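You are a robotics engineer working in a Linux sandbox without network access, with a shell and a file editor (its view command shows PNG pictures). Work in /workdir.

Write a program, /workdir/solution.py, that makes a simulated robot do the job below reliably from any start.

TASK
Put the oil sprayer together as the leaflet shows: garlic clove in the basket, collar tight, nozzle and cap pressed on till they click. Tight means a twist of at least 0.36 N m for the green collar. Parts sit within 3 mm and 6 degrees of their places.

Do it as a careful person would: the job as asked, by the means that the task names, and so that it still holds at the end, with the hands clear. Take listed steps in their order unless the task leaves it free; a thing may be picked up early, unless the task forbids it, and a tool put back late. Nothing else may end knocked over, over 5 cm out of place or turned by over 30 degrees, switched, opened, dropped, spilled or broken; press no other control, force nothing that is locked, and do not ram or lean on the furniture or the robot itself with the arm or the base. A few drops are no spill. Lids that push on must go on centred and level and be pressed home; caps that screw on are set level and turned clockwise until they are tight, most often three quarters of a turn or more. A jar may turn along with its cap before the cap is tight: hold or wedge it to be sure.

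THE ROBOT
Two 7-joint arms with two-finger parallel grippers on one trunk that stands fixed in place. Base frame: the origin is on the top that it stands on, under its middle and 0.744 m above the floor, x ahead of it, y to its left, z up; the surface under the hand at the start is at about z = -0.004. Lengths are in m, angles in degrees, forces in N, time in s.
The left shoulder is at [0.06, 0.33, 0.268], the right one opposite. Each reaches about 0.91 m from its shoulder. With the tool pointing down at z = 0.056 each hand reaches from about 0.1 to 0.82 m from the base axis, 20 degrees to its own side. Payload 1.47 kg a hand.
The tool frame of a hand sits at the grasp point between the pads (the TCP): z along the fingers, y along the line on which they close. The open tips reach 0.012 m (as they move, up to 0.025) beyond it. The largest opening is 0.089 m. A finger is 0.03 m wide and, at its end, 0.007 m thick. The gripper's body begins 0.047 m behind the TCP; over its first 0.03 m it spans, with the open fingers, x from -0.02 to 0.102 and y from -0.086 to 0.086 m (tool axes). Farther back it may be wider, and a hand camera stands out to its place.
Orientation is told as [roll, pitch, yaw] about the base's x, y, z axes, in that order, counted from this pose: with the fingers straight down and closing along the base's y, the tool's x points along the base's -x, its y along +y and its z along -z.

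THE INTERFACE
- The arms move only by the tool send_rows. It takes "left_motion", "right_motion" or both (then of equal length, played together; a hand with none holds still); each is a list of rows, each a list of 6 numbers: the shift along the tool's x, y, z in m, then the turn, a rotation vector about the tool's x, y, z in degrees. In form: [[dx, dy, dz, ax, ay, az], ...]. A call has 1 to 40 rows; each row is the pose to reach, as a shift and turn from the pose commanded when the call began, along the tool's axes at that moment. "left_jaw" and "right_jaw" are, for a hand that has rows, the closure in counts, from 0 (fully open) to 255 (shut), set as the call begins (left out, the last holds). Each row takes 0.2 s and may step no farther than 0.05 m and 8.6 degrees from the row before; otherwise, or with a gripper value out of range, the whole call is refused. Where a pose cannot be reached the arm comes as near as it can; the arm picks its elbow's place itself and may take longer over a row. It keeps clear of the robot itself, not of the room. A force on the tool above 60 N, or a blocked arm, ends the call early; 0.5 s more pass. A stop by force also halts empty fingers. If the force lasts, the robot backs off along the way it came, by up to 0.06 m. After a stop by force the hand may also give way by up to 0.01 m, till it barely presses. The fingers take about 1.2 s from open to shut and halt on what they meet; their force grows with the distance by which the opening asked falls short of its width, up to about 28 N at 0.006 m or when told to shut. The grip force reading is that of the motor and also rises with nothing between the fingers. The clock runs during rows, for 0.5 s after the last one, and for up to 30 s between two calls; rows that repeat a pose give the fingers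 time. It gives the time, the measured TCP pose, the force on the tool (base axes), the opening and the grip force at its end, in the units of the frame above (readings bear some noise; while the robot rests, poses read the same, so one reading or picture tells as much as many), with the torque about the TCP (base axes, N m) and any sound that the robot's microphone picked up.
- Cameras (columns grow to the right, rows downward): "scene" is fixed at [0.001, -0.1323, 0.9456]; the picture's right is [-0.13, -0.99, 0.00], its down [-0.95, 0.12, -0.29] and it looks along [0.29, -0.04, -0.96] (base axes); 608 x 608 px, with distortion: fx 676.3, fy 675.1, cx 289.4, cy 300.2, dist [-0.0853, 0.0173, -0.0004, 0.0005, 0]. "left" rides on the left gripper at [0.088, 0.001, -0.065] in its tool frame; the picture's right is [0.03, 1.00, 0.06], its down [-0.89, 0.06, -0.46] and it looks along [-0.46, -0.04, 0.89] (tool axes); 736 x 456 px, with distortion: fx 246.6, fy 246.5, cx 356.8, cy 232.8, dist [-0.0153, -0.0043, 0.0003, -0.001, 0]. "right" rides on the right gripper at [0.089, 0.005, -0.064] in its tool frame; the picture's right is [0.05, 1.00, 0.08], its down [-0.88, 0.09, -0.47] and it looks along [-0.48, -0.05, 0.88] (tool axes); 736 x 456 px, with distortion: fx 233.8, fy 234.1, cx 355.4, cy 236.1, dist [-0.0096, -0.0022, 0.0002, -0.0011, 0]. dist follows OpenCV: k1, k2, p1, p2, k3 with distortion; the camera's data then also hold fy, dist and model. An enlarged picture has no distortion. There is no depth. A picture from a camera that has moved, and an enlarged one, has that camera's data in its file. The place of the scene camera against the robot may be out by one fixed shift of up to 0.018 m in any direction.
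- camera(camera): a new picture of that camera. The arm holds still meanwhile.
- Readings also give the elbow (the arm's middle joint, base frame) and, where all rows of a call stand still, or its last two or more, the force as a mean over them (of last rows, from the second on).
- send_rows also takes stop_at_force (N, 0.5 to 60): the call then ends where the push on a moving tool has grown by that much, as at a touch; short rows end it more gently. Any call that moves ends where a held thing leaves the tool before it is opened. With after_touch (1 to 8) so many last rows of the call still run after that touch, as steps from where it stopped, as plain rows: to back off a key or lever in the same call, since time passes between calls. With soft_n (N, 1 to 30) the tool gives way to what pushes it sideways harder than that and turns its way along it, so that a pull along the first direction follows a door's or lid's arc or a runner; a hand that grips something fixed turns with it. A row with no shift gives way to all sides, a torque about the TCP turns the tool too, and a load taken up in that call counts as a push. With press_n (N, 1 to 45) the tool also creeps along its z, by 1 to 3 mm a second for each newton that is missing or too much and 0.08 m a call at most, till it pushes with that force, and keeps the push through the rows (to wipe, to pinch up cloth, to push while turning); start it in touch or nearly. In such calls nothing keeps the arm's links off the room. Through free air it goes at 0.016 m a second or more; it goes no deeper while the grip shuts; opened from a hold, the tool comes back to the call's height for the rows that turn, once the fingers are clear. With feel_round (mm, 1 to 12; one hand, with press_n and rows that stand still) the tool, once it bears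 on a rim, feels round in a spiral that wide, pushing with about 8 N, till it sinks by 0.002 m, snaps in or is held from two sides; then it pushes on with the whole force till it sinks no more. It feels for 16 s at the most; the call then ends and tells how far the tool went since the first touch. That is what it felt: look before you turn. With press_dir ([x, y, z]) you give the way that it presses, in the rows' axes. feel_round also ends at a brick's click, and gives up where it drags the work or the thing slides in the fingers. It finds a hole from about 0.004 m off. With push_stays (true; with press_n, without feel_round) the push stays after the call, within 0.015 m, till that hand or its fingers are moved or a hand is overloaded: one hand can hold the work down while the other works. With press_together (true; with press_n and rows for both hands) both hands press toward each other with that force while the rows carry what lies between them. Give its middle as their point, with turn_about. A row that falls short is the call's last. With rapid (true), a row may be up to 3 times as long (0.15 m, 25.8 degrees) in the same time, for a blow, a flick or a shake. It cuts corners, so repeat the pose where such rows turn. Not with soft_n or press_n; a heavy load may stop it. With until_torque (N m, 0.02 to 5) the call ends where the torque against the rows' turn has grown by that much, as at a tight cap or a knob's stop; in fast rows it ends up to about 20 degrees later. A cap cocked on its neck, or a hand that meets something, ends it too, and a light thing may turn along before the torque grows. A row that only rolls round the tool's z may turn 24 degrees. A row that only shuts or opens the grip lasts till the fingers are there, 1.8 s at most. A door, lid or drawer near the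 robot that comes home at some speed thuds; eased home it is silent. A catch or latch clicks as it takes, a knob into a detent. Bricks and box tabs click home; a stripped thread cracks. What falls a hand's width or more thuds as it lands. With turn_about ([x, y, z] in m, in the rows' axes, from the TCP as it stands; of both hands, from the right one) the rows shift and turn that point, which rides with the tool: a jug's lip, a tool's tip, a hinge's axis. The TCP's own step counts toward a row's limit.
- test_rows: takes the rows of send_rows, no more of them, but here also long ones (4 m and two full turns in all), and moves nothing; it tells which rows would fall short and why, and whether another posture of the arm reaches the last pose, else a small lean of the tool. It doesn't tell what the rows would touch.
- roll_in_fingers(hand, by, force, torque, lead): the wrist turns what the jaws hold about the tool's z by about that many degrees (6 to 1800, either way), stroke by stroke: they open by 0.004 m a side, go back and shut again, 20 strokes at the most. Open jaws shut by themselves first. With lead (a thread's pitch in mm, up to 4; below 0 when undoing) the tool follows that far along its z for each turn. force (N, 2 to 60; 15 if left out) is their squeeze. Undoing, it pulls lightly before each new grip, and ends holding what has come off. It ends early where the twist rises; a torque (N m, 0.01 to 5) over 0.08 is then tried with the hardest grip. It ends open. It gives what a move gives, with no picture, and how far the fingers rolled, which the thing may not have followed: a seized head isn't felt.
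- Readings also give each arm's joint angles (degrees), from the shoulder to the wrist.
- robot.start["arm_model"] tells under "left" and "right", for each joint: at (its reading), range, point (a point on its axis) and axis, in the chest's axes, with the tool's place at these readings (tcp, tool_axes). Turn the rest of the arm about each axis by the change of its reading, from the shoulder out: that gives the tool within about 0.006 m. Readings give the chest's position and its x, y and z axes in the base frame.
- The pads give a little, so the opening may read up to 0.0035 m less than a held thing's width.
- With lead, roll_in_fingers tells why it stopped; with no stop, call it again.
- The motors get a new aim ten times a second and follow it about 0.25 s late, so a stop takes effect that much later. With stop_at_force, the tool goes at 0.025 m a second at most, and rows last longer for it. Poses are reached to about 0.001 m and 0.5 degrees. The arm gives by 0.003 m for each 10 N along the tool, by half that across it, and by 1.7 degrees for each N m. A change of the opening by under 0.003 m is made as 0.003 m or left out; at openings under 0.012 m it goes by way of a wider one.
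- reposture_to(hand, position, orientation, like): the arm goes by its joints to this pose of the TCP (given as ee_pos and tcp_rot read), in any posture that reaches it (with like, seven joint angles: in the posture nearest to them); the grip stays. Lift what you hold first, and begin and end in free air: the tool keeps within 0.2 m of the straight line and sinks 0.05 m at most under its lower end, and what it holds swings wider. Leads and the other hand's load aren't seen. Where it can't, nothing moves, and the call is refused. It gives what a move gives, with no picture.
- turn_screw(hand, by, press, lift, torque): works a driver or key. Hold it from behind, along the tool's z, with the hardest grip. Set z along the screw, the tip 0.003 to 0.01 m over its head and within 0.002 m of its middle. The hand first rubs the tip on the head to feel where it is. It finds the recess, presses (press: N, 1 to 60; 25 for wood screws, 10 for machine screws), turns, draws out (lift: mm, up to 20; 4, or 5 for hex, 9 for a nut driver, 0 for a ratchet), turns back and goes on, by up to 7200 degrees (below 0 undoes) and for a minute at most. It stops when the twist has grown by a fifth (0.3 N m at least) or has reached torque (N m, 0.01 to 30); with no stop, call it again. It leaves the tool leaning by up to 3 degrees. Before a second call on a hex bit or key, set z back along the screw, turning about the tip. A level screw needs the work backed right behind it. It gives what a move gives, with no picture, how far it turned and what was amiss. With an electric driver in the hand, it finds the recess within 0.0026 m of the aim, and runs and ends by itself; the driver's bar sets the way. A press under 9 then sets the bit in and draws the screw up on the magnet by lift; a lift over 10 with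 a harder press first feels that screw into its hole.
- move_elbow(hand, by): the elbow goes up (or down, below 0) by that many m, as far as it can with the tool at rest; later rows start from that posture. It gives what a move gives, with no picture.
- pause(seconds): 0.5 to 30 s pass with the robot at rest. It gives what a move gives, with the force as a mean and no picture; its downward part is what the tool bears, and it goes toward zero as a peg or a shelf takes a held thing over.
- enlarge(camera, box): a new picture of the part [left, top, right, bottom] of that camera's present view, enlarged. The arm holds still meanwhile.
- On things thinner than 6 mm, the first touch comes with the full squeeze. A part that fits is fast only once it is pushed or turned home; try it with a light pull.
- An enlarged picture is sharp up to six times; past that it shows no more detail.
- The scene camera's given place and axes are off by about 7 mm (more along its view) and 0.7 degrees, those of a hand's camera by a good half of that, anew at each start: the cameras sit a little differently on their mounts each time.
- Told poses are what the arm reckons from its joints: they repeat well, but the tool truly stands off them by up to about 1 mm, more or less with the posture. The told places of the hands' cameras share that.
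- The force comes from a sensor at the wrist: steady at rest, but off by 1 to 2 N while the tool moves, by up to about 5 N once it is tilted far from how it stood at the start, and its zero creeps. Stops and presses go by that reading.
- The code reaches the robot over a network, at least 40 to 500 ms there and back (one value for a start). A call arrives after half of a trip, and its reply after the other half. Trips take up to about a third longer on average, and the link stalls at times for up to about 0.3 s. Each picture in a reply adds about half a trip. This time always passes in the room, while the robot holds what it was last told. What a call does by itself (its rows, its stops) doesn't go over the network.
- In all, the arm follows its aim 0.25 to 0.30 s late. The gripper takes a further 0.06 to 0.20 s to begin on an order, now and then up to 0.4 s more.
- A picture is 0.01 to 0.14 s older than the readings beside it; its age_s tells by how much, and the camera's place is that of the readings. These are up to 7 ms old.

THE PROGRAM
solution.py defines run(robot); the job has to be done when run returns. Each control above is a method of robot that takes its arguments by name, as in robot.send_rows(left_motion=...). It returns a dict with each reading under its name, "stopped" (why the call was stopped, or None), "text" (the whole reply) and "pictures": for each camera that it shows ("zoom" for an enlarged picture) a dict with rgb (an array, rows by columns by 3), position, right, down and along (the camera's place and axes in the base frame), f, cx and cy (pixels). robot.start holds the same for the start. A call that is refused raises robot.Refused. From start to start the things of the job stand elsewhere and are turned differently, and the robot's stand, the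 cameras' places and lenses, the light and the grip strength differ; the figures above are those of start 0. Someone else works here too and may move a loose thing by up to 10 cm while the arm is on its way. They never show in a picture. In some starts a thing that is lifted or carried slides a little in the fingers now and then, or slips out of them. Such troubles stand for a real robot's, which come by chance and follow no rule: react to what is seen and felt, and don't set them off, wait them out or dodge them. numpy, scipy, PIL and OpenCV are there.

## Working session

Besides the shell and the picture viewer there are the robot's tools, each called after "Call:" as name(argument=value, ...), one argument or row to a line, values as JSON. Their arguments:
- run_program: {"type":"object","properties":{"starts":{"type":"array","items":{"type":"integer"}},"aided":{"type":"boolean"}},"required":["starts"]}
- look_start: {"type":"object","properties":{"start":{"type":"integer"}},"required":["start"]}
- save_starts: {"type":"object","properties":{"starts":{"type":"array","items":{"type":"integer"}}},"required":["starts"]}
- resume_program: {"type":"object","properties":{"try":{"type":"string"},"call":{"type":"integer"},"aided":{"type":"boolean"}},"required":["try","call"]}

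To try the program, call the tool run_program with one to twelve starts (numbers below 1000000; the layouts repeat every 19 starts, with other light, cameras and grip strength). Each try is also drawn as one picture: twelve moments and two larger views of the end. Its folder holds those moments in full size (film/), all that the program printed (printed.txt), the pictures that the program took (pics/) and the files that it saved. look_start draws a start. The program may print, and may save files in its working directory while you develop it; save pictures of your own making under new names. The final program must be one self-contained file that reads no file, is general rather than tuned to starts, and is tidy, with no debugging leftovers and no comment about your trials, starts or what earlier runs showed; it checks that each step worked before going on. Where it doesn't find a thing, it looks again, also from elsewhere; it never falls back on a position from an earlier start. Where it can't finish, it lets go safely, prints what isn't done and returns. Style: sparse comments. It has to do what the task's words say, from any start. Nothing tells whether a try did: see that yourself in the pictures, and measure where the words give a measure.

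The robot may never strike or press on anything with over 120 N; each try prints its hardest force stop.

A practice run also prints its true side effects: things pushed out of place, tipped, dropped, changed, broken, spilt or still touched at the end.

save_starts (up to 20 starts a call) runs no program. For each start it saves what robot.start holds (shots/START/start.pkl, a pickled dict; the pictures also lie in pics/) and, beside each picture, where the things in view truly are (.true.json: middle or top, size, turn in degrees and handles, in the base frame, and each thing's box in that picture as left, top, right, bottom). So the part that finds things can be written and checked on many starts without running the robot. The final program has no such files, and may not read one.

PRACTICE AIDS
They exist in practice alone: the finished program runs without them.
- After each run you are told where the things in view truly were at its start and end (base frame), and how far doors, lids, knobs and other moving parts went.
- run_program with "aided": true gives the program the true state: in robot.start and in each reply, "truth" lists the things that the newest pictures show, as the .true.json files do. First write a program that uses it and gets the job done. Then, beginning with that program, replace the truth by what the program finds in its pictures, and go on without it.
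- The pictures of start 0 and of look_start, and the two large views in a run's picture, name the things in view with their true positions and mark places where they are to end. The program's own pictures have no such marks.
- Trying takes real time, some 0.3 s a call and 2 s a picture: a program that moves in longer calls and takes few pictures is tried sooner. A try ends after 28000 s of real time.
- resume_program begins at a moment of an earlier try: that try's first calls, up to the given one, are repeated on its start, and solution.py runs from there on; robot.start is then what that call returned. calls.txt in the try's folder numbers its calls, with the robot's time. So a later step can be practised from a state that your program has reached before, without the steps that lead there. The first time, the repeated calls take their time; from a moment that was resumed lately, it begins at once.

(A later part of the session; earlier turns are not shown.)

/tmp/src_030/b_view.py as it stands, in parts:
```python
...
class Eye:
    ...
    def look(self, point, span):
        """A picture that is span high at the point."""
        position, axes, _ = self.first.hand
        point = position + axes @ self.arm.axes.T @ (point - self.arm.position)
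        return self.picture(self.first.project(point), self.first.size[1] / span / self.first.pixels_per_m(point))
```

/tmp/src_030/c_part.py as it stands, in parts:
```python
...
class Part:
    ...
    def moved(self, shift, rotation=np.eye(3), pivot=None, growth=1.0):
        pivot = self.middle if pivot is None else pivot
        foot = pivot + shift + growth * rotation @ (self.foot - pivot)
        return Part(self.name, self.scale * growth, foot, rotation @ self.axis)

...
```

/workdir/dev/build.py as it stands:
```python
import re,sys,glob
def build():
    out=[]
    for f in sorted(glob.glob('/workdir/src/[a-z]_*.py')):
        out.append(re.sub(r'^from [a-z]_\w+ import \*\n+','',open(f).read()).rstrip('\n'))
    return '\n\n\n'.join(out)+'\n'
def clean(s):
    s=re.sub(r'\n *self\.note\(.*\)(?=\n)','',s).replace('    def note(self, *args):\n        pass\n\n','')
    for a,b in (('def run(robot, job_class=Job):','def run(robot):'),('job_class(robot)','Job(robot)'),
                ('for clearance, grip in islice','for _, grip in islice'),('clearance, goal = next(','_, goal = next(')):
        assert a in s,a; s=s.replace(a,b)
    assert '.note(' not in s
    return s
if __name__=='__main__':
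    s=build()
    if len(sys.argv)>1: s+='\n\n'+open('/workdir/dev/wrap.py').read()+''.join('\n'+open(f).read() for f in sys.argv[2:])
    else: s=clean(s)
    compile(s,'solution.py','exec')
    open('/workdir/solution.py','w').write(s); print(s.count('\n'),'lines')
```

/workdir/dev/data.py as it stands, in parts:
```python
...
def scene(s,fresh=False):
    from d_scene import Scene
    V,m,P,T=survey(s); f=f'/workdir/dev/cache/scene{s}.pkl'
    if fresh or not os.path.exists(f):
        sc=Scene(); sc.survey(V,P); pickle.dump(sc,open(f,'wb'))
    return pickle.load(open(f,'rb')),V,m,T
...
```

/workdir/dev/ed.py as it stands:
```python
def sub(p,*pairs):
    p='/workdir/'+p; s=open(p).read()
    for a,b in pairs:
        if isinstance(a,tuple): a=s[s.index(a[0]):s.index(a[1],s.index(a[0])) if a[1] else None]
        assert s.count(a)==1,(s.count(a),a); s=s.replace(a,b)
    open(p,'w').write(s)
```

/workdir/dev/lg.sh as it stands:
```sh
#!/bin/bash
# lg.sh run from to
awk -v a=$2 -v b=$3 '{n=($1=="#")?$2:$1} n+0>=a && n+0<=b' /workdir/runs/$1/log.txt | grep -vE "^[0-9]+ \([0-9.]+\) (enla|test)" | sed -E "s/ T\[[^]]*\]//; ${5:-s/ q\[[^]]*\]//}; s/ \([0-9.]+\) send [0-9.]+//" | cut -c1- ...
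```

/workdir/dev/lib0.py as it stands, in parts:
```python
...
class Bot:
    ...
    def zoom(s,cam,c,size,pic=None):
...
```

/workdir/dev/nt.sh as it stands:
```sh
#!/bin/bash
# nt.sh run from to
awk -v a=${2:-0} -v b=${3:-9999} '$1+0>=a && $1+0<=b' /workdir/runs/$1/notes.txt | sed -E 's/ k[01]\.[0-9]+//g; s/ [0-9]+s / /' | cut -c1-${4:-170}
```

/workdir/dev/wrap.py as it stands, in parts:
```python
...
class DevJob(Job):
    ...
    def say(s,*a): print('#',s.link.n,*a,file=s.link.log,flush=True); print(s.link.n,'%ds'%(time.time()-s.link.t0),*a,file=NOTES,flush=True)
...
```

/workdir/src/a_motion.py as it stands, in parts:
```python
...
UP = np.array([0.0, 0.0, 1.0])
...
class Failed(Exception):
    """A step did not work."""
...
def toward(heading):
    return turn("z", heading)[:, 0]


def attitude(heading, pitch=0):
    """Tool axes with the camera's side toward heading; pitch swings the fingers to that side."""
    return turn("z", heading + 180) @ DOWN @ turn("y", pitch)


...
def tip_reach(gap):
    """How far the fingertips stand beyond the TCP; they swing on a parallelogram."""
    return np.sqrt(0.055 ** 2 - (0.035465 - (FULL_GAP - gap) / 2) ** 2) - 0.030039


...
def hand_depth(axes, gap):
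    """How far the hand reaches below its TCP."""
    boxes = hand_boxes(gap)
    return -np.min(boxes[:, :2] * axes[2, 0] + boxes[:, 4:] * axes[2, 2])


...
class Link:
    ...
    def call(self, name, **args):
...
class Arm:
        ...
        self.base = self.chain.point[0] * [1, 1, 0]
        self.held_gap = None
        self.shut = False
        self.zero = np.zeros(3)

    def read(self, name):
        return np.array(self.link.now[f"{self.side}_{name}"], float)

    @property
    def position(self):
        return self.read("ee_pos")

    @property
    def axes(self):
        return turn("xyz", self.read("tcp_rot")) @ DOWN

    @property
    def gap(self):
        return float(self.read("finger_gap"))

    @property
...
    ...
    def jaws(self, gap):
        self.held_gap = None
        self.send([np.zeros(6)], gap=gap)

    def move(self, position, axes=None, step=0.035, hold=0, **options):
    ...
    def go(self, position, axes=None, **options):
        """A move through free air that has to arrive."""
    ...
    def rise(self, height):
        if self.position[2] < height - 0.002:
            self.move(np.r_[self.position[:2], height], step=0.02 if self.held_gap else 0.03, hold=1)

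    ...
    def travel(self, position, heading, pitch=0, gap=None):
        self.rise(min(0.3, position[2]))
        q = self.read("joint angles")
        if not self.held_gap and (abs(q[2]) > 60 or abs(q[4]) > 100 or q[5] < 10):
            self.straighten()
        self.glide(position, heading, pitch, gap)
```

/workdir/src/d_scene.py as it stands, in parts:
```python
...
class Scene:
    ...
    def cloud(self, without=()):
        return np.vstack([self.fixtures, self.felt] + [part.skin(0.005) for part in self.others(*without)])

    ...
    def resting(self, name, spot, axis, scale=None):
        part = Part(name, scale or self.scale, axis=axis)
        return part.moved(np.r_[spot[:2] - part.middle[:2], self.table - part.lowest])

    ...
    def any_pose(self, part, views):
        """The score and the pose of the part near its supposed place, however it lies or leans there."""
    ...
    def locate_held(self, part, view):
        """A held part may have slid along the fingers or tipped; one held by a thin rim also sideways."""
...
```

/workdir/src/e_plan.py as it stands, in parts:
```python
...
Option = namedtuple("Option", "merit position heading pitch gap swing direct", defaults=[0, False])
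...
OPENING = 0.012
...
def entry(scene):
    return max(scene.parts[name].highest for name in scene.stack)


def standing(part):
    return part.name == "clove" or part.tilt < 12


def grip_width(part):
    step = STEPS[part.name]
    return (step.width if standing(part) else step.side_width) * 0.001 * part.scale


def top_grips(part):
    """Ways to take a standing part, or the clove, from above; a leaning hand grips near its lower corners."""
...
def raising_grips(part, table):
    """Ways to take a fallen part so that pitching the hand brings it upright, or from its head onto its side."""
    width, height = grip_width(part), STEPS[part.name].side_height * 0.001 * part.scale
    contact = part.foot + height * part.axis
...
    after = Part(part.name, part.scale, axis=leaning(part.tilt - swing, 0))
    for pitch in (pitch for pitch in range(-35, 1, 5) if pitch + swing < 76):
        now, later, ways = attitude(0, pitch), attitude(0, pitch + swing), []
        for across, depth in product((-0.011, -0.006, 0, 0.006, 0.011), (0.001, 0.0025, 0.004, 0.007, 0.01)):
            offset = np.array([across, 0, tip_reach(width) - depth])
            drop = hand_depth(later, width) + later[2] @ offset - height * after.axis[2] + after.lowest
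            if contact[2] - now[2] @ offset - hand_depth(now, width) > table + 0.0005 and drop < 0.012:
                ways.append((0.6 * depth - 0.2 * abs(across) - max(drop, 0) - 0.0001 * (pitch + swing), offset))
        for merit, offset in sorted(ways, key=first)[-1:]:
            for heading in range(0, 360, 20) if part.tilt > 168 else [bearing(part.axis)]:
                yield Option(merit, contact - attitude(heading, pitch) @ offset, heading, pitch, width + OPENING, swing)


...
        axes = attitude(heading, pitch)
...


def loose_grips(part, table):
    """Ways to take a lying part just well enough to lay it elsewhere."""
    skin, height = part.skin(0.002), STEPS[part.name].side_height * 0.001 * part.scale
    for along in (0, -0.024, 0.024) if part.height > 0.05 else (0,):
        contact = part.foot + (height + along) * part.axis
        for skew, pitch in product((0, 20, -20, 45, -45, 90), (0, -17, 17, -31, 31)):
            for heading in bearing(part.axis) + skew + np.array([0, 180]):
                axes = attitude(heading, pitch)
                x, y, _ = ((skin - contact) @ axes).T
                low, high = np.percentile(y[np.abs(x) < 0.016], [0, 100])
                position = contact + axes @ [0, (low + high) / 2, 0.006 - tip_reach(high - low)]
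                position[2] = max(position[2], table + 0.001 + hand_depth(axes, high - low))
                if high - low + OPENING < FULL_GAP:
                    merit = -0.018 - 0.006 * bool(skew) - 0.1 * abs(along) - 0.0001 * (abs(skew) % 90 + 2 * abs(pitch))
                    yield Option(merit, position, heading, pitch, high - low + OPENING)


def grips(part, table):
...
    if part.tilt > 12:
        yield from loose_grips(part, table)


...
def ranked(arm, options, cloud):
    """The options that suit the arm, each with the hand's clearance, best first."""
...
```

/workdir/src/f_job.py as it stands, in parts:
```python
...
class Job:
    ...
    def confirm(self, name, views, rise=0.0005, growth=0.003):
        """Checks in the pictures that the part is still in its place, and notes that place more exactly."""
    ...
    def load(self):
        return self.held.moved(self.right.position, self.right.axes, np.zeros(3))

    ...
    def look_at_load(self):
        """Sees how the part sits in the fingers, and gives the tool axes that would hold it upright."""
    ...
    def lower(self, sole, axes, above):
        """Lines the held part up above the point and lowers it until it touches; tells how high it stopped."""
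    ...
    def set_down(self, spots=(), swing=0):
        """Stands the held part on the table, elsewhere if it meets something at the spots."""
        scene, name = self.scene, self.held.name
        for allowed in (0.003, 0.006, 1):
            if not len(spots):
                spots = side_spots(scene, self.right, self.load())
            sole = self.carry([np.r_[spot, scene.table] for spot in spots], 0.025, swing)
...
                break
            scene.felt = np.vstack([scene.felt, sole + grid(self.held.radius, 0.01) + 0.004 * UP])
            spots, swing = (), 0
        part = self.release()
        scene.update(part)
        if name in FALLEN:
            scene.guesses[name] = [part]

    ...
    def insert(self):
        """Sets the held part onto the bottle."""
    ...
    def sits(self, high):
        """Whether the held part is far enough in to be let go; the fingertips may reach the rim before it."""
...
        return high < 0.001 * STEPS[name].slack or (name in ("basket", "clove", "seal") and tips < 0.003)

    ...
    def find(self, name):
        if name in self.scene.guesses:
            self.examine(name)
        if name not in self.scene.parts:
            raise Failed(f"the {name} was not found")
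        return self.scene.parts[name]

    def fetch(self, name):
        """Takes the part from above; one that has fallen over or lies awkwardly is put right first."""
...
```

```bash
cd /workdir && grep -n -iE "above|force on|blocked|leant" runs/036_start99/log.txt | cut -c1-330 | head -5; dev/lg.sh 036_start99 44 47;  cat > /tmp/e.py <<'EOF'
import sys; sys.path.insert(0,'/workdir/dev')
from ed import sub
sub('src/e_plan.py',
('''    swing = part.tilt if part.tilt < 105 else 96 if part.name == "seal" else part.tilt - 90
''','''    swing = part.tilt if part.tilt < 105 else part.tilt - 90
'''),
('''def loose_grips(part, table):''','''def corner_grips(part, table):
    """Ways to take the upturned seal with the fingers' corners, brushing the table, and to tip it past its rim."""
    width = grip_width(part)
    for heading, pitch in product(range(0, 360, 20), (-24, -30, -35)):
        axes = attitude(heading, pitch)
        position = part.middle - axes @ [0.0125, 0, tip_reach(width) - 0.001]
        position[2] = table - 0.001 + hand_depth(axes, width)
        yield Option(-0.0004 * abs(pitch + 30), position, heading, pitch, width + OPENING, 98)


def loose_grips(part, table):'''),
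('''    yield from top_grips(part) if standing(part) else raising_grips(part, table)
''','''    upturned = part.name == "seal" and part.tilt > 168
    yield from top_grips(part) if standing(part) else (corner_grips if upturned else raising_grips)(part, table)
'''))
sub('src/f_job.py',
('''            if self.lower(sole, self.look_at_load(), 0.015) < allowed + 0.005 * (self.load().tilt > 25):
''','''            high = min(self.lower(sole, self.look_at_load(), 0.015), self.right.lowest - scene.table)
            if high < allowed + 0.003 * (self.load().tilt > 25):
'''),
('''        arm, name = self.right, self.held.name
        tips = arm.position[2] - hand_depth(arm.axes, arm.gap) - entry(self.scene)
''','''        name, tips = self.held.name, self.right.lowest - entry(self.scene)
'''))
sub('src/a_motion.py',('''    @property
    def force(self):''','''    @property
    def lowest(self):
        return self.position[2] - hand_depth(self.axes, self.gap)

    @property
    def force(self):'''))
EOF
python /tmp/e.py; cat > dev/x_seal.py <<'EOF'
class DevJob(DevJob):
    def plan(s):
        for i in range(3): yield 'x',s.trial,'seal'
    def result(s): pass
    def trial(s,name):
        global top_grips
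        keep=top_grips; top_grips=lambda p:(g for g in keep(p) if g.pitch==-31)
        try: s.fetch('seal')
        finally: top_grips=keep
        s.set_down(swing=106)
TRIES=3
EOF
python dev/build.py dev dev/x_seal.py
```

```text
146:125 (1.2) send 219.2 r [262.3 -674.4 37.6] [-0.1 -11.2 120.1] F[0.2 0.1 0.0] T[-0.01 0.03 0.03] g0.0 q[-32 16 -27 133 11 45 -8] row 2: the force on the tool passed its limit at 70 N (the readings are from after the stop)  seal 256 -669 5 y39.0 t180
44 r [295.8 -443.1 34.5] [-1.5 75.1 -101.0] F[0.7 1.2 -1.4] g41.3   seal 299 -422 37 y-3.0 t106
45 r [295.8 -443.2 34.6] [-1.5 75.1 -101.0] F[0.7 1.2 -1.3] g41.3   seal 299 -422 37 y-3.0 t106
46 r [297.0 -444.4 34.4] [-1.5 75.1 -101.0] F[0.7 1.2 -1.3] g41.3   seal 300 -423 37 y-3.0 t106
47 r [295.7 -443.8 34.3] [-1.5 75.2 -101.0] F[0.6 1.2 -1.3] g41.3   seal 299 -422 37 y-3.0 t106
1795 lines
```

Call:
run_program(
  starts=[84,85,87,95],
  aided=true,
)

```text
start 84: the program ran to its end; ended at 376 s after 162 calls; force stops 0; side effects: none; picture: runs/037_start84/film.png
truly, at the start (base frame, m): garlic oil bottle middle [0.382, -0.486, 0.062], turned -31.0 degrees; infuser basket middle [0.383, -0.33, 0.056], turned -113.0 degrees; peeled garlic clove middle [0.239, -0.189, 0.006], turned -20.0 degrees; blue seal middle [0.21, -0.293, 0.005], turned -28.0 degrees; white pump middle [0.383, -0.207, 0.037], turned 121.0 degrees; green collar middle [0.219, -0.464, 0.016], turned -170.0 degrees; green nozzle middle [0.284, -0.413, 0.008], turned 157.0 degrees; steel cap middle [0.345, -0.408, 0.02], turned -28.0 degrees; threaded spindle middle [0.362, -0.128, 0.058], turned 90.0 degrees; pasta press leaflet middle [0.522, 0.076, 0.131], turned -89.0 degrees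; spindle holder middle [0.362, -0.128, 0.015], turned -90.0 degrees; red hand grip middle [0.345, 0.0, 0.006], turned -118.0 degrees; bronze press head middle [0.258, -0.021, 0.014], turned 128.0 degrees; black thumb nut middle [0.286, -0.141, 0.008], turned 141.0 degrees; pasta press stand middle [0.323, 0.136, 0.043], turned -92.0 degrees; bronze washer middle [0.219, -0.113, 0.001], turned -69.0 degrees
truly, at the end (base frame, m): garlic oil bottle middle [0.382, -0.486, 0.062], turned -31.0 degrees; infuser basket middle [0.383, -0.33, 0.056], turned -113.0 degrees; peeled garlic clove middle [0.239, -0.189, 0.006], turned -20.0 degrees; blue seal middle [0.157, -0.615, 0.005], turned -57.0 degrees; white pump middle [0.383, -0.207, 0.037], turned 121.0 degrees; green collar middle [0.219, -0.464, 0.016], turned -170.0 degrees; green nozzle middle [0.284, -0.413, 0.008], turned 157.0 degrees; steel cap middle [0.345, -0.408, 0.02], turned -28.0 degrees; oil sprayer leaflet middle [0.532, -0.374, 0.131], turned -89.0 degrees; white piston middle [0.233, 0.359, 0.013], turned -125.0 degrees; fettuccine die middle [0.269, 0.277, 0.007], turned -77.0 degrees; pump holder middle [0.313, -0.254, 0.01], turned -89.0 degrees; gas ring leaflet middle [0.504, -0.828, 0.131], turned -89.0 degrees; pasta press stand middle [0.323, 0.136, 0.043], turned -92.0 degrees

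start 85: the program ran to its end; ended at 356 s after 160 calls; force stops 0; side effects: none; picture: runs/037_start85/film.png
truly, at the start (base frame, m): garlic oil bottle middle [0.328, -0.412, 0.051], turned -98.0 degrees; infuser basket middle [0.423, -0.208, 0.045], turned 165.0 degrees; peeled garlic clove middle [0.332, -0.485, 0.0], turned -20.0 degrees; blue seal middle [0.255, -0.213, -0.002], turned -114.0 degrees; white pump middle [0.217, -0.407, 0.028], turned -154.0 degrees; green collar middle [0.185, -0.56, 0.009], turned -107.0 degrees; green nozzle middle [0.317, -0.354, 0.001], turned 35.0 degrees; steel cap middle [0.37, -0.591, 0.012], turned -92.0 degrees; threaded spindle middle [0.398, -0.102, 0.052], turned 97.0 degrees; spindle holder middle [0.398, -0.102, 0.009], turned -83.0 degrees; bronze press head middle [0.332, 0.01, 0.008], turned 78.0 degrees; red hand grip middle [0.42, 0.002, 0.001], turned -70.0 degrees; black thumb nut middle [0.328, -0.094, 0.002], turned 41.0 degrees; pasta press leaflet middle [0.6, 0.062, 0.128], turned -96.0 degrees; bronze washer middle [0.274, -0.083, -0.004], turned -117.0 degrees; pasta press stand middle [0.393, 0.15, 0.033], turned -95.0 degrees
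truly, at the end (base frame, m): garlic oil bottle middle [0.328, -0.412, 0.051], turned -98.0 degrees; infuser basket middle [0.423, -0.208, 0.045], turned 165.0 degrees; peeled garlic clove middle [0.332, -0.485, 0.0], turned -20.0 degrees; blue seal middle [0.229, -0.669, -0.002], turned 150.0 degrees; white pump middle [0.217, -0.407, 0.028], turned -154.0 degrees; green collar middle [0.185, -0.56, 0.009], turned -107.0 degrees; green nozzle middle [0.317, -0.354, 0.001], turned 35.0 degrees; steel cap middle [0.37, -0.591, 0.012], turned -92.0 degrees; oil sprayer leaflet middle [0.554, -0.385, 0.128], turned -96.0 degrees; white piston middle [0.31, 0.363, 0.009], turned -98.0 degrees; fettuccine die middle [0.266, 0.273, 0.001], turned -129.0 degrees; pump holder middle [0.334, -0.248, 0.004], turned -89.0 degrees; gas ring leaflet middle [0.511, -0.84, 0.128], turned -96.0 degrees; pasta press stand middle [0.393, 0.15, 0.033], turned -95.0 degrees

start 87: the program ran to its end; ended at 466 s after 215 calls; force stops 0; side effects: none; picture: runs/037_start87/film.png
truly, at the start (base frame, m): garlic oil bottle middle [0.267, -0.328, 0.053], turned 148.0 degrees; infuser basket middle [0.264, -0.175, 0.048], turned -137.0 degrees; peeled garlic clove middle [0.422, -0.298, 0.003], turned 91.0 degrees; blue seal middle [0.403, -0.388, 0.001], turned -140.0 degrees; white pump middle [0.373, -0.311, 0.03], turned 25.0 degrees; green collar middle [0.397, -0.527, 0.012], turned 87.0 degrees; green nozzle middle [0.301, -0.067, 0.004], turned -169.0 degrees; steel cap middle [0.286, -0.415, 0.015], turned -102.0 degrees; threaded spindle middle [0.392, -0.045, 0.049], turned 82.0 degrees; spindle holder middle [0.392, -0.045, 0.01], turned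 -98.0 degrees; black thumb nut middle [0.332, 0.006, 0.004], turned 134.0 degrees; red hand grip middle [0.39, 0.058, 0.003], turned -75.0 degrees; bronze press head middle [0.303, 0.065, 0.01], turned 102.0 degrees; bronze washer middle [0.27, -0.003, -0.001], turned -91.0 degrees; pump holder middle [0.353, -0.19, 0.007], turned -96.0 degrees; pasta press leaflet middle [0.581, 0.147, 0.135], turned -90.0 degrees
truly, at the end (base frame, m): garlic oil bottle middle [0.267, -0.328, 0.053], turned 148.0 degrees; infuser basket middle [0.264, -0.175, 0.048], turned -137.0 degrees; peeled garlic clove middle [0.422, -0.298, 0.003], turned 91.0 degrees; blue seal middle [0.281, -0.598, 0.002], turned 18.0 degrees; white pump middle [0.373, -0.311, 0.03], turned 25.0 degrees; green collar middle [0.397, -0.527, 0.012], turned 87.0 degrees; green nozzle middle [0.301, -0.067, 0.004], turned -169.0 degrees; steel cap middle [0.286, -0.415, 0.015], turned -102.0 degrees; white piston middle [0.297, 0.415, 0.011], turned -97.0 degrees; fettuccine die middle [0.282, 0.33, 0.004], turned -60.0 degrees; gas ring leaflet middle [0.584, -0.743, 0.135], turned -90.0 degrees; oil sprayer leaflet middle [0.583, -0.303, 0.135], turned -90.0 degrees; pasta press stand middle [0.35, 0.201, 0.039], turned -76.0 degrees; pump holder middle [0.353, -0.19, 0.007], turned -96.0 degrees

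start 95: the program ran to its end; ended at 503 s after 209 calls; force stops 0; side effects: none; picture: runs/037_start95/film.png
truly, at the start (base frame, m): garlic oil bottle middle [0.246, -0.009, 0.055], turned 112.0 degrees; infuser basket middle [0.225, -0.135, 0.049], turned 9.0 degrees; peeled garlic clove middle [0.364, -0.38, 0.003], turned -146.0 degrees; blue seal middle [0.25, -0.31, 0.001], turned -92.0 degrees; white pump middle [0.308, -0.199, 0.031], turned -4.0 degrees; green collar middle [0.332, -0.261, 0.012], turned 171.0 degrees; green nozzle middle [0.44, 0.006, 0.004], turned 148.0 degrees; steel cap middle [0.2, -0.405, 0.015], turned -159.0 degrees; threaded spindle middle [0.403, 0.063, 0.054], turned 116.0 degrees; spindle holder middle [0.403, 0.063, 0.011], turned -64.0 degrees; pasta press leaflet middle [0.569, 0.204, 0.12], turned -89.0 degrees; black thumb nut middle [0.326, 0.05, 0.005], turned 100.0 degrees; red hand grip middle [0.378, 0.15, 0.003], turned -95.0 degrees; pump holder middle [0.372, -0.103, 0.007], turned -113.0 degrees; oil sprayer leaflet middle [0.54, -0.242, 0.12], turned -95.0 degrees; bronze press head middle [0.269, 0.141, 0.01], turned 96.0 degrees
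truly, at the end (base frame, m): garlic oil bottle middle [0.246, -0.009, 0.055], turned 112.0 degrees; infuser basket middle [0.225, -0.135, 0.049], turned 9.0 degrees; peeled garlic clove middle [0.364, -0.38, 0.003], turned -146.0 degrees; blue seal middle [0.258, -0.524, 0.001], turned -4.0 degrees; white pump middle [0.308, -0.199, 0.031], turned -4.0 degrees; green collar middle [0.332, -0.261, 0.012], turned 171.0 degrees; green nozzle middle [0.44, 0.006, 0.004], turned 148.0 degrees; steel cap middle [0.2, -0.405, 0.015], turned -159.0 degrees; gas ring leaflet middle [0.48, -0.672, 0.12], turned -96.0 degrees; fettuccine die middle [0.288, 0.433, 0.003], turned -101.0 degrees; pasta press stand middle [0.337, 0.285, 0.037], turned -95.0 degrees; white piston middle [0.32, 0.551, 0.011], turned -72.0 degrees; oil sprayer leaflet middle [0.54, -0.242, 0.12], turned -95.0 degrees; pasta press leaflet middle [0.569, 0.204, 0.12], turned -89.0 degrees
```

```bash
cd /workdir && for s in 84 85 87 95; do echo == $s; dev/nt.sh 037_start$s 30 400 80 | grep -vE "confirm|STEP"; done; dev/lg.sh 036_start99 122 126
```

```text
== 84
30 SURVEY table -0.0019 k 1.072 true -0.0010 1.076 missing []
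33 grip 0.0139 [209.9 -288.2 28.1] h80 p-31 g56 s0 D
38 carry 0.025 [171.8 -602.3 22.6] h70 p75 g55 s0
43 held seal tilt 105.9 (106) err[1.0 0.2 0.7] 0.6206 moved[-0.2 0.3 -0.1]
57 examine seal tilt 179.8 (180) err[-0.3 0.6 -1.3] 0.5561
59 grip 0.025 [175.6 -602.1 24.9] h-60 p-30 g56 s98
64 carry 0.025 [157.6 -604.0 22.0] h10 p68 g55 s0
69 held seal tilt 83.4 (84) err[-1.7 -0.8 -1.3] 0.5406 moved[-0.0 0.1 -0.2]
83 examine seal tilt 0.1 (0) err[-0.7 0.5 -0.8] 0.6347
85 grip 0.025 [160.7 -608.2 27.5] h-70 p-31 g56 s0 D
90 carry 0.025 [158.0 -608.0 22.9] h20 p75 g53 s0
95 held seal tilt 94.4 (95) err[-0.8 1.4 1.5] 0.439 moved[-5.7 1.1 1.0]
112 examine seal tilt 179.8 (180) err[-0.6 0.2 -1.3] 0.563
114 grip 0.025 [177.6 -596.6 24.9] h-60 p-30 g56 s98
119 carry 0.025 [157.4 -604.0 21.9] h10 p68 g55 s0
124 held seal tilt 76.7 (76) err[-0.7 0.1 -3.7] 0.5098 moved[4.7 0.0 -1.5]
138 examine seal tilt 0.2 (0) err[-0.4 0.1 -0.9] 0.6216
140 grip 0.025 [160.1 -609.2 27.4] h-70 p-31 g56 s0 D
145 carry 0.025 [157.8 -608.0 22.7] h20 p75 g56 s0
150 held seal tilt 105.2 (106) err[1.8 0.4 -0.3] 0.5893 moved[0.2 -0.0 -0.3]
== 85
30 SURVEY table -0.0067 k 0.963 true -0.0070 0.975 missing []
33 grip 0.01746 [251.4 -211.2 22.7] h150 p-31 g51 s0 D
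38 carry 0.025 [255.7 -684.4 16.4] h80 p75 g52 s0
43 held seal tilt 105.8 (106) err[0.9 -0.0 1.0] 0.5744 moved[-0.4 -0.3 -0.1]
58 examine seal tilt 179.9 (180) err[-0.1 0.2 0.1] 0.5682
60 grip 0.025 [256.1 -679.5 20.5] h-60 p-30 g52 s98
65 carry 0.01946 [236.8 -664.0 15.0] h10 p68 g51 s0
66 TROUBLE the part slipped out of the fingers
96 SURVEY table -0.0067 k 0.963 true -0.0070 0.975 missing [] seal tilt 179.6 (1
103 examine seal tilt 179.8 (180) err[0.3 0.2 -0.3] 0.5669
105 grip 0.025 [236.4 -674.2 20.5] h-60 p-30 g52 s98
110 carry 0.02033 [216.3 -664.1 14.5] h10 p68 g51 s0
111 TROUBLE the part slipped out of the fingers
141 SURVEY table -0.0067 k 0.963 true -0.0070 0.975 missing [] seal tilt 179.7 (
149 examine seal tilt 179.9 (180) err[0.0 -0.0 -0.4] 0.5585
151 grip 0.025 [230.3 -668.5 20.5] h-60 p-30 g52 s98
156 carry 0.02147 [215.0 -664.4 14.5] h10 p68 g51 s0
157 TROUBLE the part slipped out of the fingers
== 87
30 SURVEY table -0.0035 k 0.963 true -0.0040 0.966 missing []
32 grip 0.01363 [406.3 -391.5 27.0] h-60 p-31 g51 s0 D
37 carry 0.025 [260.7 -556.3 17.8] h40 p75 g50 s0
42 held seal tilt 106.0 (106) err[1.8 0.4 2.6] 0.5383 moved[0.1 0.3 -0.3]
55 examine seal tilt 179.7 (180) err[0.8 -0.9 0.1] 0.5485
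57 grip 0.025 [266.6 -559.1 23.7] h-40 p-30 g51 s98
62 carry 0.025 [239.3 -571.9 18.4] h30 p68 g50 s0
67 held seal tilt 84.1 (85) err[0.6 0.2 -2.0] 0.4876 moved[3.0 0.1 -2.0]
80 examine seal tilt 0.2 (0) err[0.6 -1.0 -0.6] 0.5874
82 grip 0.025 [240.2 -577.5 25.8] h-50 p-31 g51 s0 D
87 carry 0.025 [218.4 -592.3 18.5] h30 p75 g51 s0
92 held seal tilt 105.5 (106) err[2.9 -0.3 0.6] 0.5806 moved[-0.1 0.3 -0.2]
112 examine seal tilt 179.7 (180) err[0.5 -0.7 0.1] 0.5417
114 grip 0.025 [224.2 -594.5 23.7] h-60 p-30 g51 s98
119 carry 0.025 [197.1 -608.2 17.8] h20 p68 g51 s0
120 TROUBLE the part slipped out of the fingers
150 SURVEY table -0.0035 k 0.963 true -0.0040 0.966 missing [] seal tilt 179.5 (
156 examine seal tilt 179.9 (180) err[0.9 -0.5 0.3] 0.569
158 grip 0.025 [234.2 -581.0 23.7] h-60 p-30 g51 s98
163 carry 0.025 [218.0 -588.0 17.2] h20 p68 g51 s0
164 TROUBLE the part slipped out of the fingers
194 SURVEY table -0.0035 k 0.963 true -0.0040 0.966 missing [] seal tilt 179.2 (
202 examine seal tilt 179.8 (180) err[0.6 -0.8 0.4] 0.5546
204 grip 0.025 [242.3 -576.5 23.7] h-60 p-30 g51 s98
209 carry 0.025 [216.9 -588.2 17.5] h20 p68 g51 s0
211 TROUBLE the part slipped out of the fingers
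== 95
30 SURVEY table -0.0040 k 0.996 true -0.0040 1.000 missing []
32 grip 0.01824 [254.5 -310.1 26.2] h0 p-31 g53 s0 D
37 carry 0.025 [287.7 -501.2 18.6] h60 p75 g53 s0
42 held seal tilt 105.8 (106) err[1.7 0.4 0.8] 0.5731 moved[0.3 0.1 -0.3]
56 examine seal tilt 179.7 (106) err[-17.9 2.3 -28.2] 0.5658
59 grip 0.025 [293.3 -498.5 23.1] h-60 p-30 g53 s98
64 carry 0.025 [284.9 -517.9 17.8] h50 p68 g52 s0
69 held seal tilt 81.9 (83) err[-3.4 0.3 0.5] 0.5297 moved[-0.6 0.2 0.0]
82 examine seal tilt 0.4 (0) err[0.3 -0.8 0.2] 0.6392
84 grip 0.01777 [289.8 -517.3 25.2] h-50 p-31 g53 s0 D
89 carry 0.025 [263.9 -538.8 19.3] h50 p75 g52 s0
94 held seal tilt 104.1 (104) err[2.7 0.1 1.0] 0.5317 moved[0.5 -0.0 -0.4]
108 examine seal tilt 179.7 (104) err[-16.5 6.2 -27.1] 0.5667
110 grip 0.0226 [267.8 -535.7 23.1] h-40 p-30 g53 s98
115 carry 0.025 [241.5 -555.4 17.9] h40 p68 g52 s0
116 TROUBLE the part slipped out of the fingers
146 SURVEY table -0.0040 k 0.996 true -0.0040 1.000 missing [] seal tilt 179.4 (
152 examine seal tilt 179.8 (180) err[0.8 0.0 -0.0] 0.5575
154 grip 0.0249 [266.7 -532.6 23.1] h-40 p-30 g53 s98
159 carry 0.025 [241.6 -555.4 18.0] h40 p68 g52 s0
160 TROUBLE the part slipped out of the fingers
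190 SURVEY table -0.0040 k 0.996 true -0.0040 1.000 missing [] seal tilt 1.0 (18
198 examine seal tilt 179.8 (180) err[0.2 -0.5 0.1] 0.5569
200 grip 0.025 [259.0 -524.4 23.1] h-40 p-30 g53 s98
205 carry 0.025 [241.9 -535.4 18.1] h40 p68 g52 s0
206 TROUBLE the part slipped out of the fingers
122 r [260.9 -671.6 28.6] [-0.3 -11.9 120.0] F[0.0 0.5 0.0] g46.8   seal 262 -674 5 y31.0 t180
123 r [260.8 -671.8 26.1] [-0.3 -12.0 120.0] F[0.2 0.5 0.5] g46.8 row 4: touch  seal 262 -674 5 y31.0 t180
124 r [262.8 -676.5 33.7] [-0.2 -11.0 119.8] F[-0.7 -1.8 14.6] g24.0   seal 260 -672 6 y33.0 t176
125 r [262.3 -674.4 37.6] [-0.1 -11.2 120.1] F[0.2 0.1 0.0] g0.0 row 2: the force on the tool passed its limit at 70 N (the readings are from after the stop)  seal 256 -669 5 y39.0 t180
# 125 TRY 41 -12 7 z -0.3 F 2.1 16.2 gap -17.8 lost
126 r [262.5 -674.8 36.9] [-0.1 -11.2 120.1] F[0.3 0.2 0.0] g53.6   seal 256 -669 5 y39.0 t180
```

```bash
cd /workdir && dev/lg.sh 037_start85 63 66; dev/lg.sh 037_start85 108 111;  dev/lg.sh 037_start87 60 63; dev/lg.sh 037_start87 117 120; dev/lg.sh 037_start95 62 65; dev/lg.sh 037_start95 113 116; dev/lg.sh 037_start84 62 65; ls runs/037_start85/pics | head -80 | tr '\n' ' '
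```

```text
# 63 confirm seal k0.957 tilt 179.9 (180) err[0.3 0.0 -0.2] 0.6299
64 r [256.6 -680.2 20.8] [-0.4 -30.0 120.3] F[-0.5 0.0 -0.2] g52.0   seal 256 -679 -2 y156.0 t180
65 r [256.3 -681.0 21.3] [-0.2 -29.9 120.0] F[-2.1 -0.3 2.7] g39.1   seal 256 -679 -1 y156.0 t178
# 65 carry 0.01946 [236.8 -664.0 15.0] h10 p68 g51 s0
66 r [256.2 -680.4 55.3] [-0.3 -29.8 120.0] F[-0.6 0.2 0.0] g0.0 row 3: the held thing left the tool  seal 236 -674 -2 y141.0 t180
# 66 TROUBLE the part slipped out of the fingers
# 108 confirm seal k0.964 tilt 179.8 (180) err[-0.7 0.1 -0.3] 0.6434
109 r [236.2 -673.7 20.7] [-0.5 -29.8 120.2] F[-0.3 0.0 0.2] g52.0   seal 236 -674 -2 y141.0 t180
110 r [235.9 -674.5 21.8] [-0.4 -29.8 120.0] F[-1.3 0.7 3.4] g39.1   seal 236 -674 -1 y141.0 t179
# 110 carry 0.02033 [216.3 -664.1 14.5] h10 p68 g51 s0
111 r [236.4 -674.1 56.1] [-0.3 -29.8 120.0] F[-0.2 -0.2 -0.2] g20.4 row 3: the held thing left the tool  seal 230 -668 -1 y150.0 t177
# 111 TROUBLE the part slipped out of the fingers
# 60 confirm seal k0.957 tilt 179.7 (180) err[0.4 0.9 0.0] 0.6151
61 r [267.0 -558.9 23.6] [-0.4 -30.0 140.1] F[-0.4 0.2 0.3] g52.1   seal 265 -559 1 y-55.0 t180
62 r [267.3 -559.8 24.9] [-0.1 -29.8 140.0] F[0.5 0.0 3.6] g38.0   seal 266 -559 1 y-55.0 t180
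# 62 carry 0.025 [239.3 -571.9 18.4] h30 p68 g50 s0
63 r [266.9 -559.1 58.4] [-0.1 -29.9 140.0] F[-0.3 0.4 0.2] g38.0   seal 265 -558 34 y-55.0 t177
# 117 confirm seal k0.955 tilt 179.7 (180) err[-0.0 1.0 -0.0] 0.5776
118 r [224.1 -593.8 23.5] [0.3 -29.9 119.9] F[-0.2 0.0 0.2] g51.7   seal 223 -594 1 y-26.0 t180
119 r [224.4 -594.7 25.3] [0.1 -29.7 119.6] F[0.5 1.0 4.9] g38.8   seal 224 -594 2 y-26.0 t180
# 119 carry 0.025 [197.1 -608.2 17.8] h20 p68 g51 s0
120 r [224.1 -594.1 58.5] [0.2 -29.7 119.6] F[-0.1 0.2 -0.1] g0.0 row 3: the held thing left the tool  seal 233 -581 1 y-23.0 t180
# 120 TROUBLE the part slipped out of the fingers
# 62 confirm seal k0.989 tilt 179.7 (106) err[11.3 -13.9 -28.4] 0.6482
63 r [293.4 -498.4 22.8] [0.5 -30.2 119.5] F[0.1 0.1 -0.1] g53.1   seal 299 -481 29 y-29.0 t106
64 r [293.3 -498.7 24.1] [0.2 -30.1 119.7] F[-0.4 0.5 3.8] g39.6   seal 293 -497 2 y-15.0 t179
# 64 carry 0.025 [284.9 -517.9 17.8] h50 p68 g52 s0
65 r [292.9 -498.6 57.6] [0.3 -30.1 119.7] F[0.3 0.1 -0.4] g39.6   seal 292 -498 35 y-15.0 t179
# 113 confirm seal k0.990 tilt 179.7 (104) err[-1.4 -18.0 -27.3] 0.6765
114 r [265.9 -535.7 23.1] [0.4 -29.9 139.8] F[0.3 0.0 -0.3] g52.5   seal 279 -522 28 y-27.0 t104
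115 r [267.3 -535.7 24.8] [0.2 -29.6 139.7] F[0.5 -0.2 3.4] g39.9   seal 267 -535 1 y-3.0 t179
# 115 carry 0.025 [241.5 -555.4 17.9] h40 p68 g52 s0
116 r [266.3 -535.7 57.3] [0.3 -29.8 139.6] F[0.1 0.0 -0.2] g17.5 row 3: the held thing left the tool  seal 266 -533 1 y-7.0 t180
# 116 TROUBLE the part slipped out of the fingers
# 62 confirm seal k1.069 tilt 179.8 (180) err[-0.3 -0.7 -1.4] 0.6306
63 r [175.5 -602.4 25.0] [0.3 -29.8 120.0] F[-0.2 -0.2 1.6] g55.6   seal 176 -602 5 y-8.0 t180
64 r [176.1 -603.2 26.4] [0.1 -30.0 120.1] F[0.8 1.5 6.0] g43.2   seal 176 -602 5 y-8.0 t180
# 64 carry 0.025 [157.6 -604.0 22.0] h10 p68 g55 s0
65 r [175.1 -602.9 59.9] [0.3 -29.9 120.0] F[0.1 -0.1 -0.4] g43.2   seal 175 -602 37 y-8.0 t179
000_left.json 000_left.png 000_right.json 000_right.png 000_scene.json 000_scene.png 007_zoom.json 007_zoom.png 009_zoom.json 009_zoom.png 011_zoom.json 011_zoom.png 014_zoom.json 014_zoom.png 017_zoom.json 017_zoom.png 019_zoom.json 019_zoom.png 021_zoom.json 021_zoom.png 024_zoom.json 024_zoom.png 026_zoom.json 026_zoom.png 028_zoom.json 028_zoom.png 031_zoom.json 031_zoom.png 033_zoom.json 033_zoom.png 036_zoom.json 036_zoom.png 041_zoom.json 041_zoom.png 044_zoom.json 044_zoom.png 054_zoom.json 054_zoom.png 067_zoom.json 067_zoom.png 070_zoom.json 070_zoom.png 072_zoom.json 072_zoom.png 076_zoom.json 076_zoom.png 079_zoom.json 079_zoom.png 089_zoom.json 089_zoom.png 091_zoom.json 091_zoom.png 094_zoom.json 094_zoom.png 096_zoom.json 096_zoom.png 098_zoom.json 098_zoom.png 101_zoom.json 101_zoom.png 103_zoom.json 103_zoom.png 105_zoom.json 105_zoom.png 107_zoom.json 107_zoom.png 110_zoom.json 110_zoom.png 112_zoom.json 112_zoom.png 114_zoom.json 114_zoom.png 116_zoom.json 116_zoom.png 120_zoom.json 120_zoom.png 122_zoom.json 122_zoom.png 124_zoom.json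 124_zoom.png 
```

```bash
cd /workdir && python -c "
from PIL import Image
import glob
fs=['runs/037_start85/pics/054_zoom.png']
import re
L=open('runs/037_start84/calls.txt').read().split('\n'); print([l[:80] for l in L[66:72]])
print(sorted(glob.glob('runs/037_start84/pics/*zoom.png'))[19:26])
"; sed -n 1,165p src/b_view.py
```

```text
['67 171.3 s send_rows', '68 173.1 s send_rows', '69 173.5 s enlarge', '70 175.2 s send_rows', '71 177.0 s send_rows', '72 178.7 s send_rows']
['runs/037_start84/pics/076_zoom.png', 'runs/037_start84/pics/079_zoom.png', 'runs/037_start84/pics/087_zoom.png', 'runs/037_start84/pics/099_zoom.png', 'runs/037_start84/pics/101_zoom.png', 'runs/037_start84/pics/104_zoom.png', 'runs/037_start84/pics/107_zoom.png']
from a_motion import *

FAINT_EDGE = 0.1


def tone(rgb):
    return np.log(rgb.astype(np.float32) + 25)


class View:
    """An enlarged picture of a hand camera, with the hand's pose when it was taken."""

    def __init__(self, picture, position, axes, gap, mount):
        self.rgb = np.ascontiguousarray(picture["rgb"], np.uint8)
        self.f = float(picture["f"])
        self.middle = np.array([picture["cx"], picture["cy"]]) - 0.5
        self.size = np.array(self.rgb.shape[1::-1])
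        self.told = np.array(picture["position"]), np.column_stack([picture[k] for k in ("right", "down", "along")])
        self.hand = position, axes, gap
        self.fields = {}
        self.correct(mount)

    def correct(self, offset):
        """Sets the camera's place: the told one, shifted and turned (rad) in its own axes."""
        origin, axes = self.told
        self.offset = np.array(offset, float)
        self.origin = origin + axes @ offset[:3]
        self.axes = axes @ Rotation.from_rotvec(offset[3:]).as_matrix()

    def project(self, points):
        local = (points - self.origin) @ self.axes
        return self.middle + self.f * local[..., :2] / np.maximum(local[..., 2:], 1e-3)

    def rays(self, pixels):
        return unit(np.insert((pixels - self.middle) / self.f, 2, 1.0, axis=-1)) @ self.axes.T

    def past_fingers(self, points, margin=0.0006):
        """Whether the line of sight to each point is clear of the hand's own fingers."""
        position, axes, gap = self.hand
        eye, sight = (self.origin - position) @ axes, (points - self.origin) @ axes + 1e-9
        half, tip = gap / 2, tip_reach(gap)
        clear = np.ones(points.shape[:-1], bool)
        for low, high in (([-0.015, half, tip - 0.05], [0.015, half + 0.007, tip]),
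                          ([-0.015, half, tip - 0.05], [0.015, half + 0.014, tip - 0.008]),
                          ([-0.017, half, -0.06], [0.017, half + 0.034, tip - 0.036])):
            for mirror in (1, -1):
                a = ((np.array(low) - margin) * [1, mirror, 1] - eye) / sight
                b = ((np.array(high) + margin) * [1, mirror, 1] - eye) / sight
                enter, leave = np.minimum(a, b).max(-1), np.maximum(a, b).min(-1)
                clear &= (enter > leave) | (enter > 1)
        return clear

    def shows(self, points, margin=0.0006):
        pixels = self.project(points)
        return ((pixels > 2) & (pixels < self.size - 3)).all(-1) & self.past_fingers(points, margin)

    def open_mask(self):
        pixels = np.mgrid[0:self.size[0]:4, 0:self.size[1]:4].T + 1.5
        mask = self.shows(self.origin + self.rays(pixels), 0.0025).astype(np.uint8)
        return cv2.resize(mask, tuple(self.size), interpolation=cv2.INTER_NEAREST)

    def pixels_per_m(self, point):
        return self.f / max(0.03, (point - self.origin) @ self.axes[:, 2])

    def edges(self, blur):
        """Edge directions as doubled angles (cos, sin), near unit length on edges, and where the view is open."""
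        if blur not in self.fields:
            smooth = cv2.GaussianBlur(tone(self.rgb), (0, 0), blur)
            gx, gy = (cv2.Sobel(smooth, -1, *d, scale=np.hypot(blur, 1) * 0.31) for d in ((1, 0), (0, 1)))
            xx, yy, xy = (np.einsum("ijk,ijk->ij", a, b) for a, b in ((gx, gx), (gy, gy), (gx, gy)))
            strongest = cv2.dilate(xx + yy, np.ones((2 * int(blur) + 1,) * 2)) + FAINT_EDGE ** 2
            self.fields[blur] = np.dstack([xx - yy, 2 * xy, strongest]) * (self.open_mask() / strongest)[..., None]
        return self.fields[blur]

    def flatten(self, image, corner, cell, shape, flags=cv2.INTER_LINEAR):
        """The image laid on a level plane through corner; rows run along x, columns along y."""
        lens = np.array([[self.f, 0, self.middle[0]], [0, self.f, self.middle[1]], [0, 0, 1]])
        plane = np.column_stack([[0, cell, 0], [cell, 0, 0], corner - self.origin])
        return cv2.warpPerspective(image, lens @ self.axes.T @ plane, tuple(shape[::-1]),
                                   flags=flags | cv2.WARP_INVERSE_MAP)


def sample(image, pixels):
    return cv2.remap(image, pixels.astype(np.float32), None, cv2.INTER_LINEAR, borderMode=cv2.BORDER_REPLICATE)


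MOUNT_DOUBT = np.array([0.003, 0.003, 0.007, 0.007, 0.007, 0.007])
POSE_DOUBT = np.array([0.0004] * 3 + [0.001] * 3)


def calibrate(views):
    """Finds how the camera sits on its mount from features that several pictures share."""
    sift, found = cv2.SIFT_create(900, contrastThreshold=0.02), []
    for view in views:
        keys, looks = sift.detectAndCompute(cv2.cvtColor(view.rgb, cv2.COLOR_RGB2GRAY), view.open_mask())
        found.append((np.array([key.pt for key in keys]), looks))
    pairs, sights = [], []
    for i, j in zip(*np.triu_indices(len(views), 1)):
        if min(len(found[i][0]), len(found[j][0])) < 5:
            continue
        for best, second in cv2.BFMatcher().knnMatch(found[i][1], found[j][1], 2):
            if best.distance < 0.8 * second.distance:
                pairs.append((i, j))
                sights.append([views[v].rays(found[v][0][n]) @ views[v].axes
                               for v, n in ((i, best.queryIdx), (j, best.trainIdx))])
    pairs, sights = np.array(pairs), np.array(sights)
    told_origins, told_axes = (np.array([view.told[n] for view in views]) for n in (0, 1))

    def offsets(x):
        return x[:6] * MOUNT_DOUBT + x[6:].reshape(-1, 6) * POSE_DOUBT

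    def misses(x):
        offset = offsets(x)
        origins = told_origins + np.einsum("vij,vj->vi", told_axes, offset[:, :3])
        axes = told_axes @ Rotation.from_rotvec(offset[:, 3:]).as_matrix()
        a, b = np.einsum("nkij,nkj->kni", axes[pairs], sights)
        across = np.cross(a, b)
        base = origins[pairs[:, 1]] - origins[pairs[:, 0]]
        depth = np.sum(np.cross(base, b) * across, 1) / np.sum(across ** 2, 1)
        return np.sum(base * unit(across), 1), origins[pairs[:, 0]] + depth[:, None] * a

    x = np.zeros(6 + 6 * len(views))
    miss, points = misses(x)
    sane = (np.abs(miss) < 0.025) & (points[:, 2] > -0.04) & (points[:, 2] < 0.27)
    pairs, sights = pairs[sane], sights[sane]
    for spread in (0.008, 0.004, 0.002, 0.001, 0.0007, 0.0007):
        miss = misses(x)[0]
        jac = np.column_stack([misses(x + 0.01 * e)[0] - miss for e in np.eye(len(x))]) / 0.01
        weight = 0.5 / spread ** 2 / (1 + (miss / spread) ** 2) ** 2
        x -= np.linalg.solve((jac.T * weight) @ jac + np.eye(len(x)), jac.T @ (weight * miss) + x)
    for view, offset in zip(views, offsets(x)):
        view.correct(offset)
    miss, points = misses(x)
    return x[:6] * MOUNT_DOUBT, points[np.abs(miss) < 0.001]


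class Eye:
    """The camera on a hand."""

    def __init__(self, arm):
        picture = arm.link.robot.start["pictures"][arm.side]
        self.arm, self.mount = arm, np.zeros(6)
        self.first = View(picture, arm.position, arm.axes, arm.gap, self.mount)

    @property
    def place(self):
        """Where the camera sits in the tool's frame."""
        (position, axes, _), (origin, own_axes) = self.first.hand, self.first.told
        return axes.T @ (origin + own_axes @ self.mount[:3] - position)

    def picture(self, middle, zoom):
        arm, size = self.arm, self.first.size
        half = size / 2 / np.clip(zoom, 1.01, 6)
        middle = np.clip(middle, half, size - half)
        reply = arm.link.call("enlarge", camera=arm.side, box=[int(v) for v in (*middle - half, *middle + half)])
        return View(reply["pictures"]["zoom"], arm.position, arm.axes, arm.gap, self.mount)

    def overview(self):
        return self.picture(self.first.middle - [0, 0.13 * self.first.f], 400 / self.first.f)

    def look(self, point, span):
        """A picture that is span high at the point."""
        position, axes, _ = self.first.hand
        point = position + axes @ self.arm.axes.T @ (point - self.arm.position)
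        return self.picture(self.first.project(point), self.first.size[1] / span / self.first.pixels_per_m(point))
```

View /workdir/runs/037_start85/pics/054_zoom.png

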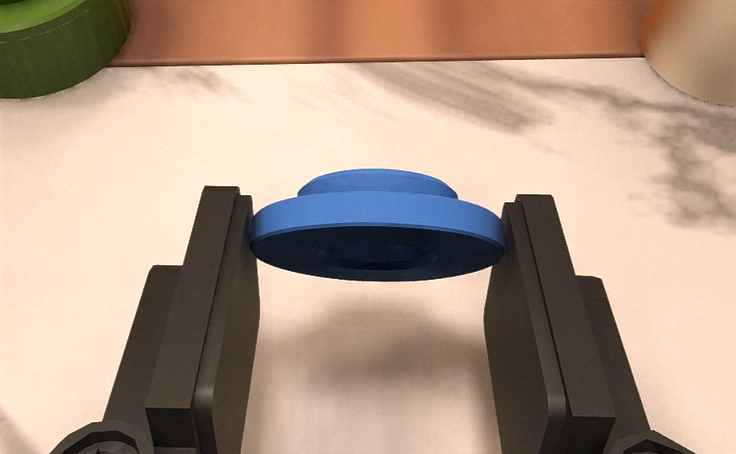

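```bash
cd /workdir && cat > dev/x_seal2.py <<'EOF'
class DevJob(DevJob):
    def plan(s):
        yield 'x',s.flip,'seal'
        yield 'x',s.trial,'seal'
    def result(s): pass
    def flip(s,name):
        global top_grips
        keep=top_grips; top_grips=lambda p:(g for g in keep(p) if g.pitch==-31)
        try:
            if s.find('seal').tilt>170: return
            s.fetch('seal')
        finally: top_grips=keep
        s.set_down(swing=106)
    todo=[(w,p,a,q) for p,a in ((0,0),(0,8),(-10,11),(-18,11),(-18,13.5),(-24,12),(-30,12.5)) for w in (41,27) for q in (0,2)]
    def trial(s,name):
        arm,sc=s.right,s.scene
        s.flip(name); p=s.find('seal'); cloud=sc.cloud(['seal'])
        while s.todo:
            what,pitch,across,q=s.todo[0]
            if p.tilt<170: raise Failed('not flat')
            w=what*.001*sc.scale; c=p.middle
            opts=[Option(0,np.r_[c[:2],sc.table+.027],h,pitch,w+.012) for h in range(0,360,20)]
            h=next(ranked(arm,opts,cloud))[1].heading; A=attitude(h,pitch)
            arm.travel(np.r_[c[:2],sc.table+.07],h,pitch,.055)
            sc.parts['seal']=sc.resting('seal',c,-UP); p=s.confirm('seal',[s.eye.look(c,.07)])
            floor=sc.table+(0 if what==41 else .005*sc.scale)
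            pos=np.r_[p.middle[:2],floor+.003]-A@[across*.001,0,tip_reach(w)-.002]; pos[2]=floor+hand_depth(A,w)
            arm.go(pos+.012*UP,A,gap=w+.008); arm.move(pos-.001*UP,A,step=.003,stop_at_force=4)
            z,f=arm.position[2]-pos[2],arm.force[2]
            arm.jaws(w-q*.001 if q else 0); g=arm.gap; low=arm.position; f2=arm.force[2]; gf=arm.read('grasp_force')
            arm.rise(low[2]+.012); arm.go(low+.012*UP+.02*toward(h+90),step=.02); arm.go(low+.012*UP,step=.02); arm.link.call('pause',seconds=6)
            v=s.eye.look(p.middle+.01*UP,.07); seen,score=sc.locate_held(p.moved(.012*UP),v)
            res='HELD' if score>.35 and seen.middle[2]-p.middle[2]>.008 and arm.gap>w-.006 else 'lost'
            t=s.link.truth['seal']
            s.say('TRY',what,pitch,across,q,'z %.1f F %.1f %.1f gap %.1f gf %.0f'%(z*1e3,f,f2,(g-w)*1e3,gf),res,'%.2f'%score,'true dz %.0f'%((t['centre'][2]-p.middle[2])*1e3))
            s.todo.pop(0)
            if res=='HELD': arm.move(low,step=.005,stop_at_force=4)
            arm.jaws(w+.012); arm.rise(sc.table+.12); arm.jaws(.08)
            p=sc.any_pose(p,[s.eye.look(p.middle,.12)])[1]
TRIES=3
EOF
python dev/build.py dev dev/x_seal2.py
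```

```text
1824 lines
```

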